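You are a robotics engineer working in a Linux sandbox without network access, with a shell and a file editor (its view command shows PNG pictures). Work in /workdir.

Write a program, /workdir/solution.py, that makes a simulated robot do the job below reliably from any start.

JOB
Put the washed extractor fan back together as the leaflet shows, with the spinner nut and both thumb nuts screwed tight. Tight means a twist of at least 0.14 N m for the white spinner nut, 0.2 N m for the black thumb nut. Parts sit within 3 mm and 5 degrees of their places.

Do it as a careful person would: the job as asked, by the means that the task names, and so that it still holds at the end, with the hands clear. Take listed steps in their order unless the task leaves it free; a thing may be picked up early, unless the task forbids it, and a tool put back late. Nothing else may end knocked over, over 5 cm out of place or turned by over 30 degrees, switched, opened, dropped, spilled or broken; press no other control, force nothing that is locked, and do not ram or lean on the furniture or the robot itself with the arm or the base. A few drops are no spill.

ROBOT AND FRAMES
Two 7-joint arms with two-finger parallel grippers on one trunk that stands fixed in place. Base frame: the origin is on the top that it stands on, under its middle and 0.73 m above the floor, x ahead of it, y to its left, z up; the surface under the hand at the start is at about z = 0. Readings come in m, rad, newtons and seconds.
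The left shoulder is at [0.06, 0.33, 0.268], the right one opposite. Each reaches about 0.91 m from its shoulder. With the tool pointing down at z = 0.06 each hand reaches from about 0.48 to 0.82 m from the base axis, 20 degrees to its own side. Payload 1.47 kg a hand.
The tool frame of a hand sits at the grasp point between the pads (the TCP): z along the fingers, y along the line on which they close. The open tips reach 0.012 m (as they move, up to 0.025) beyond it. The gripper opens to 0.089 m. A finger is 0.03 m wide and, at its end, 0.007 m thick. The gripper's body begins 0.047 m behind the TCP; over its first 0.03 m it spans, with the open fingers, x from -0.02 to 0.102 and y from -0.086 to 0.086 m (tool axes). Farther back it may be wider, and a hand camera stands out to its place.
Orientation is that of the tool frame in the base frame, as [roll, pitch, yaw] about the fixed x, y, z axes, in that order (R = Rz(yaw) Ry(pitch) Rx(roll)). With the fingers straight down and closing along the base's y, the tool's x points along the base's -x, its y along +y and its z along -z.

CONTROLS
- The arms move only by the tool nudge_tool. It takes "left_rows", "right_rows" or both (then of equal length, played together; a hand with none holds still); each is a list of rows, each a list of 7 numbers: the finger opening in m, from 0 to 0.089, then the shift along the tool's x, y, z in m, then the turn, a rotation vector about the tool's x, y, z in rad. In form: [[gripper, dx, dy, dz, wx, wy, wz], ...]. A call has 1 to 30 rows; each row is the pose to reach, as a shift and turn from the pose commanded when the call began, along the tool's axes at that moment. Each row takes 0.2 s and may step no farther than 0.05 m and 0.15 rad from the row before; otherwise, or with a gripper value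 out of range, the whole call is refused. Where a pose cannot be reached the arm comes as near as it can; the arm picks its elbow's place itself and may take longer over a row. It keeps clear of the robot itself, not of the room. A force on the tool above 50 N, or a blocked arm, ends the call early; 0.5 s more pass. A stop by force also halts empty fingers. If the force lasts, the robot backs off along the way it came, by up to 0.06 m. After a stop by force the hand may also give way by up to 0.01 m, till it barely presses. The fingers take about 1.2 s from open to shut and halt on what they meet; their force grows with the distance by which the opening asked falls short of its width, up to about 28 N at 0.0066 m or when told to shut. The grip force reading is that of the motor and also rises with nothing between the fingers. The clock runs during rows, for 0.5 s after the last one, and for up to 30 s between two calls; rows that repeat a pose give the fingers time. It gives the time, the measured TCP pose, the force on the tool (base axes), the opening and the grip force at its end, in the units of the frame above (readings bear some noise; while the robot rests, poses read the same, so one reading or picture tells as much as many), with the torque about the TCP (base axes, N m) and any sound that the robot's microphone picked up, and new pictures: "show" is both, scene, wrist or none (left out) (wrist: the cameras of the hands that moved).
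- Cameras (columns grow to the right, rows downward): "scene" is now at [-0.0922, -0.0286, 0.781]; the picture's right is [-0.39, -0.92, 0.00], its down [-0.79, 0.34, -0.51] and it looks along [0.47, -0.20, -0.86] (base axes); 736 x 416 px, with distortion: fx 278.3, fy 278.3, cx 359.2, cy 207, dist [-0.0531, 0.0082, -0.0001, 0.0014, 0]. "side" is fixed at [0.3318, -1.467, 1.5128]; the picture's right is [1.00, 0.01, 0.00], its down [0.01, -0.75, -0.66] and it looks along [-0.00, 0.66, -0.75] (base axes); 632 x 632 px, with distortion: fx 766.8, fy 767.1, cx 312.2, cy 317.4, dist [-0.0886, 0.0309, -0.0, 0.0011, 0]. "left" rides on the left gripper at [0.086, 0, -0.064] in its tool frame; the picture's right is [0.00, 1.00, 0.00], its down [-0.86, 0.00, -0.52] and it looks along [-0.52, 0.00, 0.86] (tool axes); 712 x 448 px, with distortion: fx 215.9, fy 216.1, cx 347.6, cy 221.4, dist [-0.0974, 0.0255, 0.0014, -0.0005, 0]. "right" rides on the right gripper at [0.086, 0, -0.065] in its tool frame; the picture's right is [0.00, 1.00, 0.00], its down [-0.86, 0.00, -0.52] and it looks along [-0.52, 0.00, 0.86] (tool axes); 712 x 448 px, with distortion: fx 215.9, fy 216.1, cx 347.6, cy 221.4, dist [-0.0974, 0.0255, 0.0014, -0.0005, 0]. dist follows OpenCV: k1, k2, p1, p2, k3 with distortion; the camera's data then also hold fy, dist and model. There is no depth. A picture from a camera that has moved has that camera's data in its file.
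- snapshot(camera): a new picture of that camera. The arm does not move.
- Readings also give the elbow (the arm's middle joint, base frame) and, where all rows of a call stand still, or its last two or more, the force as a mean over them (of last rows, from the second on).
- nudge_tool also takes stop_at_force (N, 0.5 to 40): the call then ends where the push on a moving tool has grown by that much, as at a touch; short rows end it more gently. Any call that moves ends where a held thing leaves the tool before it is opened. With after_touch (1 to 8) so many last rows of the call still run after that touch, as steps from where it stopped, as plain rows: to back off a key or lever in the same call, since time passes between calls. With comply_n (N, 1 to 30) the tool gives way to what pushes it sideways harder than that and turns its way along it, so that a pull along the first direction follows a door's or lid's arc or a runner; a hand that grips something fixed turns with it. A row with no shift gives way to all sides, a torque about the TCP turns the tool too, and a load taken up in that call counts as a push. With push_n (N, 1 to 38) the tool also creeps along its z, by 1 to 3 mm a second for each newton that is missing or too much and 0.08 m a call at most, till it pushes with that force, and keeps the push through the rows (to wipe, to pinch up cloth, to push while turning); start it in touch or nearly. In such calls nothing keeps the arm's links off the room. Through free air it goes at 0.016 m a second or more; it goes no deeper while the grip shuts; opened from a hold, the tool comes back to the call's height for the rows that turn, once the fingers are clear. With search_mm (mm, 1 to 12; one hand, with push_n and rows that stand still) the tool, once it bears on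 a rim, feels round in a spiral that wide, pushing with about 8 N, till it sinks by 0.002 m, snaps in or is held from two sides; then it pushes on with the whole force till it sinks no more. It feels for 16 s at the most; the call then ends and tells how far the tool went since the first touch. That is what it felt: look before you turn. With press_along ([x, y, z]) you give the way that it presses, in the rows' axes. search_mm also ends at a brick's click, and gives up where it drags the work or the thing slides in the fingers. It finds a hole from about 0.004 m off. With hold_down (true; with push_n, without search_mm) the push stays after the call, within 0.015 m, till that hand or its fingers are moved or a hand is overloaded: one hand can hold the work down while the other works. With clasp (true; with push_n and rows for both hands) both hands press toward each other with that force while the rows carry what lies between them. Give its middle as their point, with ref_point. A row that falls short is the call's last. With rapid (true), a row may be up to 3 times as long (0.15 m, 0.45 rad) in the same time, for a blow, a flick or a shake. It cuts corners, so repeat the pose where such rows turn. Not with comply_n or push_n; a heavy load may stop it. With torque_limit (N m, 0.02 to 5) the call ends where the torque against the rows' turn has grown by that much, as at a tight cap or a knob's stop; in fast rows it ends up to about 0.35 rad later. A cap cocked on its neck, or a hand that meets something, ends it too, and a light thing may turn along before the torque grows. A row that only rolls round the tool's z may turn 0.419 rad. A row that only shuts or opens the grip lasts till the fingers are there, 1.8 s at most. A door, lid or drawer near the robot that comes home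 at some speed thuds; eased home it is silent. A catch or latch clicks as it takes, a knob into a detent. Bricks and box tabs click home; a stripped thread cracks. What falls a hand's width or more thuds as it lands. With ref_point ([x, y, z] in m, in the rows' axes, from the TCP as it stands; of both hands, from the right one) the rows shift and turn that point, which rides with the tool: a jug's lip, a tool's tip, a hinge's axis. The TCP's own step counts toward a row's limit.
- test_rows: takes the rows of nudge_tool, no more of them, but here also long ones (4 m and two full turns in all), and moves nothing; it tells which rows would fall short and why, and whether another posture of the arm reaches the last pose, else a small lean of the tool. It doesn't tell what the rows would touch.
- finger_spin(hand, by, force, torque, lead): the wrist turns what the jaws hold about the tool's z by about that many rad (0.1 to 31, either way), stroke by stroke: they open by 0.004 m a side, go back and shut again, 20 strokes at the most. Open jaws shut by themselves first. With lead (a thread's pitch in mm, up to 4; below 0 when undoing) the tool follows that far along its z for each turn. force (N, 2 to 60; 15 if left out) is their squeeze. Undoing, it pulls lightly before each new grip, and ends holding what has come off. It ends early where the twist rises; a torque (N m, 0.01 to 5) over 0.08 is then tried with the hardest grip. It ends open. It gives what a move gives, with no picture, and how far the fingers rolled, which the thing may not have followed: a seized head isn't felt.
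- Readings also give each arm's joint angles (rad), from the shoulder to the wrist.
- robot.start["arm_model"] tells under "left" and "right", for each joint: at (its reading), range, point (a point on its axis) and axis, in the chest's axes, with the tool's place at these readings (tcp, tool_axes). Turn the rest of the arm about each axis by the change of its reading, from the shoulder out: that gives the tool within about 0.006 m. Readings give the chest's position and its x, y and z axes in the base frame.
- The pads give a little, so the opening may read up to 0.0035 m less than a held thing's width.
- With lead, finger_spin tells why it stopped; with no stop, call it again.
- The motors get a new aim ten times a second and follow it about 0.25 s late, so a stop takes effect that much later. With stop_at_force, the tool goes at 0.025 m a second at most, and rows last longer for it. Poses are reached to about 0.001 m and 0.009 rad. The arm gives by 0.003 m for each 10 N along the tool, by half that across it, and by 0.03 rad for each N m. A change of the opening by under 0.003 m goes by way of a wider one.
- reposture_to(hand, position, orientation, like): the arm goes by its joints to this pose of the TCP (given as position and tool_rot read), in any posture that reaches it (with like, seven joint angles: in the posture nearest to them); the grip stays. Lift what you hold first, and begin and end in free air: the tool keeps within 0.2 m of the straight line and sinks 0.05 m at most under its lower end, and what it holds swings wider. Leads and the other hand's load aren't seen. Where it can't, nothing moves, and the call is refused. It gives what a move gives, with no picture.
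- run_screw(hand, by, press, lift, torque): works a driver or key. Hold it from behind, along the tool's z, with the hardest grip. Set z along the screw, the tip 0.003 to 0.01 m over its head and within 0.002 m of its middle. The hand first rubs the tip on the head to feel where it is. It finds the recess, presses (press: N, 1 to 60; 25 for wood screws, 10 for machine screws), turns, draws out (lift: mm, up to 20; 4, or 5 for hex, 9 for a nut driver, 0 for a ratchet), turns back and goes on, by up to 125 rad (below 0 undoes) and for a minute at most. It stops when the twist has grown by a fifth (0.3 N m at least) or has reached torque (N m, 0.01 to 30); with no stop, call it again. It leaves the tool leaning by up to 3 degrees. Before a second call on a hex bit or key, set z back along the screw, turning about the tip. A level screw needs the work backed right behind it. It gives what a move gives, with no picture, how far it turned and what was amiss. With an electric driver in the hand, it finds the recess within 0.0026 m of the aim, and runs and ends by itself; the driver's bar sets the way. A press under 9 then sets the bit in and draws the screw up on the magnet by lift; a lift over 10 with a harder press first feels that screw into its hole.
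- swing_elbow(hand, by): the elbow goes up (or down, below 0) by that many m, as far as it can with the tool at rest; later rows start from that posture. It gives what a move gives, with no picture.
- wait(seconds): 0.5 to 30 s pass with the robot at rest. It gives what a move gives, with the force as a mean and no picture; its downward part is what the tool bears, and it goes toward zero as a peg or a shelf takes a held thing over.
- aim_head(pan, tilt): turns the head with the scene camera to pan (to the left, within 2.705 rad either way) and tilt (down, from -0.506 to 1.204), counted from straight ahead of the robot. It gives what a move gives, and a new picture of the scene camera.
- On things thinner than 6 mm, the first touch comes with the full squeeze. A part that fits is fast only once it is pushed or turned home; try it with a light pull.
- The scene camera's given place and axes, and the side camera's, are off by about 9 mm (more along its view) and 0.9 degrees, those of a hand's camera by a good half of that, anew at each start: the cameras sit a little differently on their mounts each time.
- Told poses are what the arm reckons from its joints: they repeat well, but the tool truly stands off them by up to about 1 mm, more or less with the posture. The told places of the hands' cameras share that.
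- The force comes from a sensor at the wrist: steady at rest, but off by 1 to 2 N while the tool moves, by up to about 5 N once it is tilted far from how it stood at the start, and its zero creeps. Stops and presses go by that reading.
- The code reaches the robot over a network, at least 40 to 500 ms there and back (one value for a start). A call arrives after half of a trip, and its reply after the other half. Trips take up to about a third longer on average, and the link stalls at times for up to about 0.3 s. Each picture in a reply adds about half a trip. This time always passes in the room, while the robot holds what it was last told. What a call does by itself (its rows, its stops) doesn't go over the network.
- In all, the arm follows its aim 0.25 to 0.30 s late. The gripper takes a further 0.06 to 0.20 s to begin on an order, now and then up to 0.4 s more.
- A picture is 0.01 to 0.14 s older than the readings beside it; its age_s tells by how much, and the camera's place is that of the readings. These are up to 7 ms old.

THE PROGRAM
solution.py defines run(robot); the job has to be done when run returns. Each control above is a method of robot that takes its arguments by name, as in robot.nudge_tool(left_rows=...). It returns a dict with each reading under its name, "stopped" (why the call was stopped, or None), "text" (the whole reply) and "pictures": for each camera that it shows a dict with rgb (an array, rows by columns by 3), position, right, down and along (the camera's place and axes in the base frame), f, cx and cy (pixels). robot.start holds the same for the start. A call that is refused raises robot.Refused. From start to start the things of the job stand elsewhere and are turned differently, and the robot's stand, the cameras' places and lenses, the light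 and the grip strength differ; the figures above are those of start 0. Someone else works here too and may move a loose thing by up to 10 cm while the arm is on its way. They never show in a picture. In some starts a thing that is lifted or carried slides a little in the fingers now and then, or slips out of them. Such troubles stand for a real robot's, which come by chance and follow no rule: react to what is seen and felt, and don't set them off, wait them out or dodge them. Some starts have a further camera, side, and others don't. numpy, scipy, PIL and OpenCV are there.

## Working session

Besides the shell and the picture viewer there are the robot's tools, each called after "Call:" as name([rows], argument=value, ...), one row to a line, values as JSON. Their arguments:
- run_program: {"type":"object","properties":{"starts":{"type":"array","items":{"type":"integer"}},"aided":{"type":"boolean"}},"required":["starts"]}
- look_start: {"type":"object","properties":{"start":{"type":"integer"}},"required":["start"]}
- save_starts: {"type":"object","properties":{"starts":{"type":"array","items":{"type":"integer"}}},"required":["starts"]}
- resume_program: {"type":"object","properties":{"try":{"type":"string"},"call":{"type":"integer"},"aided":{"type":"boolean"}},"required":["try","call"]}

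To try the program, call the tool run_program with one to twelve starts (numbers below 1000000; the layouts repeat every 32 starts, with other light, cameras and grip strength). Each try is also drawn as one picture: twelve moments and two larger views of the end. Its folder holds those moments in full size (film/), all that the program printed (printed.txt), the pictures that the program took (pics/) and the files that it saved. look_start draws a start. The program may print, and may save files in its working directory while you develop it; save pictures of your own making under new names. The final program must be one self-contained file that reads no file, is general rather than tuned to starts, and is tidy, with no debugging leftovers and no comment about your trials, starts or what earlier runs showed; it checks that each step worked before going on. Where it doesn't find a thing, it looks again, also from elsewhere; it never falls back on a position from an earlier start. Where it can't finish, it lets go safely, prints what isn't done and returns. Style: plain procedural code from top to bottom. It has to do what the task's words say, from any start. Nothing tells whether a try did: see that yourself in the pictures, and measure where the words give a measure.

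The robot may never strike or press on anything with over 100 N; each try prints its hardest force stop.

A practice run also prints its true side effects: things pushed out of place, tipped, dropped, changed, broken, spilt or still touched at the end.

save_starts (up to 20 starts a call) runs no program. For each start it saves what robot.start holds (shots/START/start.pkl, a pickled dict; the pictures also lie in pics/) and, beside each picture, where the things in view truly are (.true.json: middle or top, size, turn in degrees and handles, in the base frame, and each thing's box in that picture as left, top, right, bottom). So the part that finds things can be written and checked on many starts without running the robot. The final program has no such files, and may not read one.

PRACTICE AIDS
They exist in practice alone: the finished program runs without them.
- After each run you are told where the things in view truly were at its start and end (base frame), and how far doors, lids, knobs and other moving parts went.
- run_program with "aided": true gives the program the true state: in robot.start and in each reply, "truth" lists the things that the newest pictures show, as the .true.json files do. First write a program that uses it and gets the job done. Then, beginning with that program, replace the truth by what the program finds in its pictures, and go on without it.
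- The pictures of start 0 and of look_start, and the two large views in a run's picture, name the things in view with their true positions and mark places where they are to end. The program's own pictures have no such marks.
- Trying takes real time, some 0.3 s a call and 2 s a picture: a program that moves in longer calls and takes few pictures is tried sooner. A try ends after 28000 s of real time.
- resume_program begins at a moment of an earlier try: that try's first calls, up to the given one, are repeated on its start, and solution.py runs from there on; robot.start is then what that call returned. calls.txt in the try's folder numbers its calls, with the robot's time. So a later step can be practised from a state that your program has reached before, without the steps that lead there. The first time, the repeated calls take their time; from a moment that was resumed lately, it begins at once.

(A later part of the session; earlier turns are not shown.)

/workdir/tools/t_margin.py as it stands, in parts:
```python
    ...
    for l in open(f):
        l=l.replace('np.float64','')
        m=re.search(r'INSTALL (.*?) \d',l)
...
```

```bash
cd /workdir; awk '/v79\]/{f=1} /v104\]/{f=0} f' runs/038_start134/log.txt | sed 's/np.float64//g' | grep -v -E "spot|tray|likely" | cut -c1-210
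```

```text
[698 c398 v79]   choice 0.82 [ 312.2 -586.8    9.7   90.2] [ -45.    -0.   -18.5   -0.     0.  -180. ] 0 of 24
[701 c400 v80]   hover [ 312.6 -586.9    5.6   90.2] 0.77 truth [([311, -588], [4, 15], 0.0, 113)]
[706 c403 v80]   shut [ 313.3 -632.5   29.3  -89.9] F[0.1 0.6 1. ] M[-0.08  0.12  0.04] gap 18.8 grip 22.5 stop None
[707 c404 v80]   load 0.3
[709 c405 v80] INSTALL slat 0 right
[723 c409 v81]   passing [326.8  66.1 234.9   0.2] F[-1.3 -0.7  1.4] M[ 0.21 -0.13  0.12] gap 27.6 grip 0.0 stop None [ 283.1   -6.4  196.5 -179.9] F[ 1.  -0.6 -0.3] M[0.07 0.13 0.1 ] gap 18.8 grip 22.9 stop No
[728 c411 v81]   shut [328.2  22.7 195.1   0.3] F[-1.6 -3.2  4.7] M[-0.11 -0.04  0.17] gap 9.2 grip 23.0 stop None
[732 c413 v81]   passed False [327.1  79.1 249.7   0.3] F[-1.  -0.4  1.2] M[ 0.16 -0.1   0.08] gap 28.1 grip 0.0 stop None [ 283.3   -6.3  196.5 -179.8] F[ 0.7 -0.2 -0.7] M[0.07 0.09 0.07] gap 18.8 grip 22.8 st
[736 c414 v81] TROUBLE the left hand did not get hold of the slat [ 283.2   -6.2  196.5 -179.8] F[ 0.9 -0.5 -0.7] M[0.09 0.12 0.1 ] gap 18.8 grip 23.1 stop None
[736 c414 v81] INSTALL slat 1 right
[742 c417 v82]   passing [328.3  66.3 235.    0.1] F[-1.3 -0.4  1.6] M[ 0.21 -0.13  0.12] gap 28.1 grip 0.0 stop None [ 283.2   -6.2  196.5 -179.8] F[ 0.7 -0.2 -0.5] M[0.04 0.09 0.08] gap 18.8 grip 23.2 stop No
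[747 c419 v82]   shut [328.6  23.2 195.    0.3] F[-1.  -3.1  4.3] M[-0.14  0.03  0.11] gap 9.2 grip 23.0 stop None
[750 c421 v82]   passed False [327.5  79.7 249.5   0.3] F[-1.4 -0.3  1.4] M[ 0.19 -0.15  0.14] gap 28.1 grip 0.0 stop None [ 283.7   -6.   196.9 -179.8] F[ 1.2  0.  -0.4] M[0.02 0.14 0.13] gap 18.8 grip 23.1 st
[754 c422 v82] TROUBLE the left hand did not get hold of the slat [ 283.6   -6.   196.8 -179.8] F[ 1.  -0.5 -0.8] M[0.11 0.12 0.1 ] gap 18.8 grip 23.4 stop None
[754 c422 v82] INSTALL slat 2 right
[767 c426 v82]   set down [ 313.  -586.9    3.7   90.2] [ 313.2 -631.9   29.1  -89.8] F[1.2 0.5 0.6] M[-0.07  0.09  0.  ] gap 18.4 grip 22.6 stop stopped in row 7 (right hand): the force on the tool changed
[772 c429 v82] INSTALL slat 2 None
[792 c437 v85]   choice 0.88 [ 313.4 -586.5    8.4   90.2] [ -45.    -0.   -18.5   -0.     0.  -180. ] 0 of 25
[796 c439 v86]   hover [ 313.6 -585.7    6.2   90.2] 0.81 truth [([312, -588], [4, 15], 0.0, 113)]
[801 c442 v86]   shut [ 314.3 -631.7   29.1  -89.8] F[0.3 0.4 0.5] M[-0.09  0.19  0.02] gap 18.8 grip 22.9 stop None
[802 c443 v86]   load 0.5
[804 c444 v86] INSTALL slat 2 right
[818 c448 v87]   passing [328.9  66.7 236.5  -0.1] F[-1.2 -0.7  1.2] M[ 0.18 -0.12  0.1 ] gap 28.1 grip 0.1 stop None [284.7  -6.5 197.7 179.9] F[ 1.2 -0.6 -0.5] M[0.09 0.14 0.13] gap 18.8 grip 22.9 stop None  
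[823 c450 v87]   shut [328.5  23.  196.3  -0.1] F[-2.1 -3.3  4.2] M[-0.19 -0.04  0.16] gap 9.2 grip 22.8 stop None
[827 c452 v87]   passed False [328.6  78.6 251.4  -0.5] F[-1.3 -0.4  1.1] M[ 0.15 -0.13  0.12] gap 27.6 grip 0.1 stop None [ 284.1   -6.5  197.9 -180. ] F[ 1.1 -0.4 -0.6] M[0.07 0.14 0.12] gap 18.8 grip 23.1 st
[831 c453 v87] TROUBLE the left hand did not get hold of the slat [ 284.    -6.4  197.9 -179.9] F[ 1.1 -0.4 -0.4] M[0.07 0.13 0.12] gap 18.8 grip 23.1 stop None
[831 c453 v87] INSTALL slat 3 right
[837 c456 v88]   passing [328.5  65.  236.7   0. ] F[-1.1 -0.5  1.8] M[ 0.23 -0.12  0.1 ] gap 27.6 grip 0.1 stop None [ 284.    -6.5  197.9 -180. ] F[ 0.8 -0.6 -0.3] M[0.08 0.1  0.09] gap 18.8 grip 22.7 stop No
[842 c458 v88]   shut [329.8  22.8 196.6   0.1] F[-0.4 -2.5  4.2] M[-0.16  0.    0.13] gap 9.2 grip 22.9 stop None
[846 c460 v88]   passed False [329.9  78.6 250.6   0.1] F[-1.2 -0.4  1. ] M[ 0.15 -0.13  0.1 ] gap 28.1 grip 0.0 stop None [ 284.6   -6.6  198.  -179.9] F[ 1.1 -0.4 -0.1] M[0.02 0.13 0.12] gap 18.8 grip 22.8 st
[850 c461 v88] TROUBLE the left hand did not get hold of the slat [ 284.5   -6.4  198.  -179.9] F[ 1.3 -0.2 -0.4] M[0.04 0.14 0.14] gap 18.8 grip 23.4 stop None
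[850 c461 v88] INSTALL slat 4 right
[862 c465 v88]   set down [ 314.2 -586.2    3.9   90.3] [ 314.4 -631.5   29.1  -89.7] F[ 0.9 -0.3  0.2] M[0.01 0.16 0.  ] gap 18.8 grip 22.5 stop stopped in row 7 (right hand): the force on the tool changed
[867 c468 v88] INSTALL slat 4 None
[883 c476 v91]   choice 0.87 [ 315.3 -587.4    7.5   90.4] [  45.     0.   -18.5   -0.     0.  -180. ] 0 of 23
[886 c478 v92]   hover [ 315.2 -587.4    7.6   90.5] 0.63 truth [([314, -588], [4, 15], 0.0, 114)]
[891 c481 v92]   shut [ 315.  -542.1   29.2  -89.6] F[ 0.5 -1.2  0.9] M[-0.02  0.18  0.03] gap 18.8 grip 23.2 stop None
[892 c482 v92]   load 0.4
[894 c483 v92] INSTALL slat 4 right
[908 c487 v93]   passing [328.3  65.3 236.3  -0.1] F[-1.1 -0.8  1. ] M[ 0.18 -0.11  0.12] gap 28.1 grip 0.1 stop None [ 374.6   -3.3  194.4 -179.9] F[ 1.1 -0.3 -0.5] M[0.06 0.12 0.11] gap 18.4 grip 22.6 stop No
[914 c489 v93]   shut [327.5  22.6 193.7  -0.1] F[-0.8  0.2  1.4] M[-0.13 -0.14  0.16] gap 10.4 grip 23.0 stop None
[916 c491 v93]   passed False [328.6  78.8 250.3   0.2] F[-0.9 -0.7  1.4] M[ 0.2  -0.08  0.09] gap 28.1 grip 0.0 stop None [ 374.7   -3.2  194.8 -179.9] F[ 1.  -0.6 -0.3] M[0.06 0.11 0.11] gap 18.8 grip 23.0 st
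[921 c492 v93] TROUBLE the left hand did not get hold of the slat [ 374.9   -3.4  194.9 -180. ] F[ 1.  -0.6 -0.6] M[0.09 0.11 0.11] gap 18.8 grip 22.9 stop None
[921 c492 v93] INSTALL slat 5 right
[926 c495 v94]   passing [329.1  64.2 235.9   0. ] F[-1.2 -0.6  1.5] M[ 0.17 -0.12  0.11] gap 28.1 grip 0.1 stop None [ 375.    -3.5  194.9 -180. ] F[ 1.1 -0.6 -0.2] M[0.06 0.12 0.11] gap 18.8 grip 22.9 stop No
[932 c497 v94]   shut [329.   23.1 194.1   0.2] F[-0.6 -0.4  1.7] M[-0.15 -0.18  0.14] gap 10.0 grip 22.7 stop None
[935 c499 v94]   passed False [328.6  80.  250.2   0.3] F[-1.  -0.5  0.8] M[ 0.14 -0.08  0.09] gap 27.6 grip 0.1 stop None [ 374.9   -3.2  195.  -179.9] F[ 1.  -0.5 -0.7] M[0.11 0.11 0.12] gap 18.8 grip 22.5 st
[940 c500 v94] TROUBLE the left hand did not get hold of the slat [ 375.    -3.2  195.1 -179.9] F[ 1.2 -0.6 -0.5] M[0.1  0.13 0.14] gap 18.8 grip 22.7 stop None
[940 c500 v94] INSTALL slat 6 right
[952 c504 v94]   set down [ 315.6 -587.4    7.8   90.5] [ 315.2 -542.1   29.3  -89.5] F[1.  0.7 0.3] M[-0.06  0.22  0.01] gap 18.0 grip 22.1 stop stopped in row 7 (right hand): the force on the tool changed
[956 c507 v94] INSTALL slat 6 None
[974 c515 v97]   choice 0.87 [ 315.3 -587.4    7.4   90.4] [  45.     0.   -18.5   -0.     0.  -180. ] 0 of 25
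[978 c517 v98]   hover [ 315.3 -587.5    6.6   90.4] 0.71 truth [([314, -588], [4, 15], 0.0, 113)]
[982 c520 v98]   shut [ 315.  -542.2   29.2  -89.7] F[0.3 0.7 0.6] M[-0.11  0.18  0.  ] gap 18.8 grip 22.7 stop None
[983 c521 v98]   load 0.6
[985 c522 v98] INSTALL slat 6 right
[998 c526 v99]   passing [329.6  66.  233.1  -0.1] F[-0.8 -0.4  1.2] M[ 0.15 -0.07  0.08] gap 27.6 grip 0.0 stop None [373.9  -5.8 196.  179.9] F[ 1.1 -0.4 -0.1] M[0.03 0.12 0.12] gap 18.8 grip 22.9 stop None  
[1004 c528 v99]   shut [329.3  23.6 192.9  -0.1] F[-2.3 -1.8  4.4] M[-0.08 -0.18  0.01] gap 4.8 grip 21.7 stop None
[1007 c530 v99]   passed True [329.6  24.  191.3   0.1] F[-1.  -0.4  1.2] M[ 0.15 -0.1   0.1 ] gap 4.0 grip 21.5 stop None [373.2 -62.2 252.  179.8] F[ 0.9 -0.1 -0.7] M[0.07 0.11 0.1 ] gap 28.1 grip 0.1 stop No
[1016 c532 v99] INSTALL slat 6 left
[1019 c534 v100]   in hand [-0.5 -1.   0.  -0.  -0.   0.1] 0 step 0.141 nominal [ 266.4 -198.   114.3  -89.9] truth [([266, -197], [113, 132], 180.0, 0)]
[1019 c534 v100]   track [ 329.4 -199.7    0.    -0.1] 0.69 301 truth [([307, -200], [0, 114], 0.0, 0)]
[1023 c537 v100]   lowered 8.2 [ 264.5 -200.4  125.   -90.3] F[-0.2  0.2 -0.2] M[0.03 0.03 0.02] gap 4.0 grip 20.8 stop stopped in row 4 (left hand): the force on the tool changed 
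[1025 c538 v100]   pushed 1.1 [ 264.3 -200.3  117.9  -90.2] F[-1.6  2.1  5.1] M[0.03 0.04 0.07] gap 4.0 grip 21.5 stop None
[1028 c541 v101]   track [ 329.8 -200.1    0.    -0.3] 0.76 302 truth [([307, -200], [0, 114], 0.0, 0)]
[1028 c541 v101]   check [0.2 0.3] [((0.2), (0.88)), ((0.3), (0.88)), ((12.3), (0.3))] truth [([264, -199], [89, 108], 180.0, 0)]
[1030 c543 v102]   track [ 329.5 -199.7    0.    -0.1] 0.7 297 truth [([307, -200], [0, 114], 0.0, 0)]
[1030 c543 v102]   check [ 0.2 -1. ] [((-0.4), (0.7)), ((-0.4), (0.7)), ((12.5), (0.07))] truth [([264, -199], [89, 108], 180.0, 0)]
[1030 c543 v102] checkpoint 15
[1030 c543 v102] INSTALL clamp bar 0 None
[1039 c545 v102]   repostured [0.391, -0.775, 0.021, 2.615, 0.016, 1.304, 1.712]
[1043 c549 v103]   choice 0.26 [306.6 264.7  11.6  -1.4] [-47.   0. -31.   0.   0.   0.] 0 of 5
```

```bash
cd /workdir; awk '/v76\]/{f=1} /v100\]/{f=0} f' runs/033_start82/log.txt | sed 's/np.float64//g' | grep -v -E "spot|tray|likely" | cut -c1-210
```

```text
[712 c315 v76]   choice 0.95 [ 215.4 -590.3   -9.2  -94.8] [-45.   -0.  -18.5   0.    0.    0. ] 0 of 17
[717 c317 v77]   hover [ 213.5 -587.3    7.6  -94.9] 0.4 truth [([214, -587], [4, 18], -5.0, 115)]
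[717 c317 v77] TROUBLE the slat is no longer where it was [ 219.2 -545.5   47.3  -95. ] F[-0.2 -0.1 -0.1] M[ 0.01 -0.03  0.  ] gap 27.6 grip 0.1 stop None
[717 c317 v77] INSTALL slat 1 None
[737 c330 v83]   choice 0.95 [ 214.9 -587.3    6.7  -94.9] [-45.   -0.  -18.5   0.    0.    0. ] 0 of 19
[742 c332 v84]   hover [ 213.6 -587.     7.3  -94.9] 0.4 truth [([214, -587], [4, 18], -5.0, 115)]
[742 c332 v84] TROUBLE the slat is no longer where it was [ 218.3 -542.3   63.1  -94.8] F[-0.2  0.2  0.2] M[-0.02 -0.03  0.02] gap 28.4 grip 0.0 stop None
[742 c332 v84] INSTALL slat 2 None
[763 c347 v91]   choice 0.94 [ 215.  -587.2    6.9  -95.1] [-45.   -0.  -18.5   0.    0.    0. ] 0 of 20
[769 c349 v92]   hover [ 213.4 -586.5    7.5  -94.8] 0.42 truth [([214, -587], [4, 18], -5.0, 115)]
[773 c352 v92]   shut [ 217.2 -541.5   29.1  -94.7] F[-0.4 -0.3  1.1] M[0.03 0.03 0.01] gap 18.8 grip 21.0 stop None
[774 c353 v92]   load -0.1
[776 c354 v92] INSTALL slat 3 right
[785 c357 v93]   passing [334.2  62.7 235.6   0. ] F[ 0.1  0.8 -0.3] M[-0.12  0.    0.01] gap 27.6 grip 0.0 stop None [286.7  -6.3 195.1  -0.2] F[0.5 0.  0. ] M[-0.02  0.    0.03] gap 4.0 grip 18.8 stop None  [
[790 c360 v93]   passed False [334.7  82.8 255.4   0.2] F[ 0.8  0.7 -0.6] M[-0.15  0.07 -0.06] gap 27.6 grip 0.0 stop None [286.6  -7.1 193.7  -0.4] F[ 0.4  0.1 -0.4] M[0.01 0.   0.04] gap 4.0 grip 19.0 stop No
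[794 c361 v93] TROUBLE the left hand did not get hold of the slat [286.6  -7.1 193.8  -0.4] F[ 0.2 -0.1 -0.2] M[ 0.01 -0.03  0.01] gap 4.0 grip 18.3 stop None
[794 c361 v93] INSTALL slat 4 right
[800 c364 v94]   passing [332.   61.6 234.3  -0.3] F[ 0.3  0.7 -0.6] M[-0.14  0.02 -0.02] gap 27.6 grip 0.2 stop None [286.7  -7.2 193.9  -0.4] F[0.4 0.2 0.2] M[-0.06 -0.02  0.03] gap 4.0 grip 18.7 stop None  [
[805 c367 v94]   passed False [332.8  81.  253.2  -0.2] F[ 0.8  0.3 -0.7] M[-0.11  0.07 -0.08] gap 27.6 grip 0.1 stop None [286.3  -8.6 191.7  -0.4] F[ 0.2 -0.2  0. ] M[ 0.   -0.03  0.02] gap 4.0 grip 18.3 stop
[809 c368 v94] TROUBLE the left hand did not get hold of the slat [286.4  -8.5 191.9  -0.4] F[ 0.4 -0.3 -0.3] M[ 0.04 -0.01  0.03] gap 4.0 grip 18.7 stop None
[809 c368 v94] INSTALL slat 5 right
[814 c369 v94]   go: out of reach [ 212.1 -543.4   58.3  -95.2] F[0.1 0.  0. ] M[0.03 0.   0.  ] gap 4.0 grip 19.0 stop None [-0.991, -0.36, 0.056, 2.967, 0.014, 0.538, 0.712] 
[817 c371 v94]   repostured [-0.953, -0.754, 0.016, 2.606, 0.01, 1.292, 0.709]
[820 c373 v94]   set down [ 214.  -586.    19.4  -94.7] [ 217.7 -541.    41.1  -94.7] F[ 0.1 -0.2  0. ] M[0.04 0.01 0.01] gap 4.0 grip 18.7 stop stopped in row 6 (right hand): the force on the tool changed
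[824 c375 v94] INSTALL slat 6 None
[826 c378 v95]   choice 0.09 [ 214.4 -584.3    6.7  -95.1] [  0.    0.  -27.5   0.    0.    0. ] 0 of 34
[830 c380 v96]   hover [ 215.1 -582.6    3.6  -95.1] 0.82 truth [([214, -588], [4, 23], -5.0, 180)]
[836 c385 v96]   shut [ 215.  -583.3   31.5  -95. ] F[0.2 0.  0.2] M[0.   0.03 0.02] gap 4.0 grip 18.9 stop None
[837 c386 v96]   load 0.1
[839 c387 v96] INSTALL slat 7 right
[842 c389 v97]   in hand [ 6.2  0.9 -0.   0.  -0.  -0.1] 0.75 step 0.148 nominal [ 264.5 -200.2  115.4  -90.6] truth [([265, -205], [115, 134], -1.0, 180)]
[842 c389 v97]   track [ 330.  -200.7    0.    -0.5] 0.63 300 truth [([307, -200], [0, 114], 0.0, 0)]
[845 c391 v97]   lowered 0.1 [ 263.9 -194.5  116.6  -90.5] F[0.1 0.1 0.8] M[-0.03  0.    0.01] gap 4.0 grip 19.3 stop stopped in row 4 (right hand): the force on the tool changed
[848 c394 v98]   track [ 330.9 -200.4    0.    -0.6] 0.7 297 truth [([307, -200], [0, 114], 0.0, 0)]
[848 c394 v98]   check [((-0.8), (0.69)), ((-1.0), (0.58)), ((15.6), (0.08))] truth [([264, -198], [89, 108], -1.0, 180)]
[848 c394 v98] checkpoint 15
[848 c394 v98] INSTALL clamp bar 0 None
[860 c398 v99]   choice 0.08 [308.2 203.9  11.6   0.3] [-47.   0. -31.   0.   0.   0.] 0 of 2
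```

```bash
cd /workdir; ls; wc -l src/*
```

```text
pics
runs
shots
solution.py
src
src_028
src_033
src_035
src_038
src_039
src_old
src_old2
src_pre038
start0
tools
v
  318 src/10_shapes.py
  214 src/20_vision.py
  174 src/30_motion.py
  181 src/40_find.py
  293 src/50_grasp.py
  294 src/60_fit.py
   73 src/debug.py
   42 src/dev1.py
   15 src/dev2.py
   29 src/devlib.py
   37 src/main_collect.py
   51 src/main_full.py
   23 src/main_picks.py
   29 src/main_probe.py
 1773 total
## Context 4: slat_in_hand (cream step) ok. Flat slat plan: right grips across width 45 mm off centre, hand-over at 45 deg leans to left hand, left installs it
## Batch 028 (12 aided, NOSPIN): 3,33,38,39,40,55,58 complete; 19/63 "no hold in reach" for slats near foot; 32 collar lost + rack pushed; 37 slat dropped flat; 46 nut by tray rim; 63 collar at head pole
## Context 5: src_028 = copy before tray model / fallen slat / reseat rewrite
## Context 6: tools/final.sh builds tidy file (strips dbg( and # DEV lines). batch 033 = aided, full spin, hard layouts
## Batch 033 (aided, starts 64 78 83 84 87 95 71 35 69 104 82 76): 8/12. 78 spinner (r99) arm blocked; 71 bar on tray rim no hold; 76 collar (.114,-.248) no hold; 82 passed slat ended on top; 64/69/82 50 N stops; 87/95 frame turned 5/17 deg; 35 'fan does not stay put'; 84 4 bumps at spinner
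batch 035 launched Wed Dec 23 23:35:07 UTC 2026
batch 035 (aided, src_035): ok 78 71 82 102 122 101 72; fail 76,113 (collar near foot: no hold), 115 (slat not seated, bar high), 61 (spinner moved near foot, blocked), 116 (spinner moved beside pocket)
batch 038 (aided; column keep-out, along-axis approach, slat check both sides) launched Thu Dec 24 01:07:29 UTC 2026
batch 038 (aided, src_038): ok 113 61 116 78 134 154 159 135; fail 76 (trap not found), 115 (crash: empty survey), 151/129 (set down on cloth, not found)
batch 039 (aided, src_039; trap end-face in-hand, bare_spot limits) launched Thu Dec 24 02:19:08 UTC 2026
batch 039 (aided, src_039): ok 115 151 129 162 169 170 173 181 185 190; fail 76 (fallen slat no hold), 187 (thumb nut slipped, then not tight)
```

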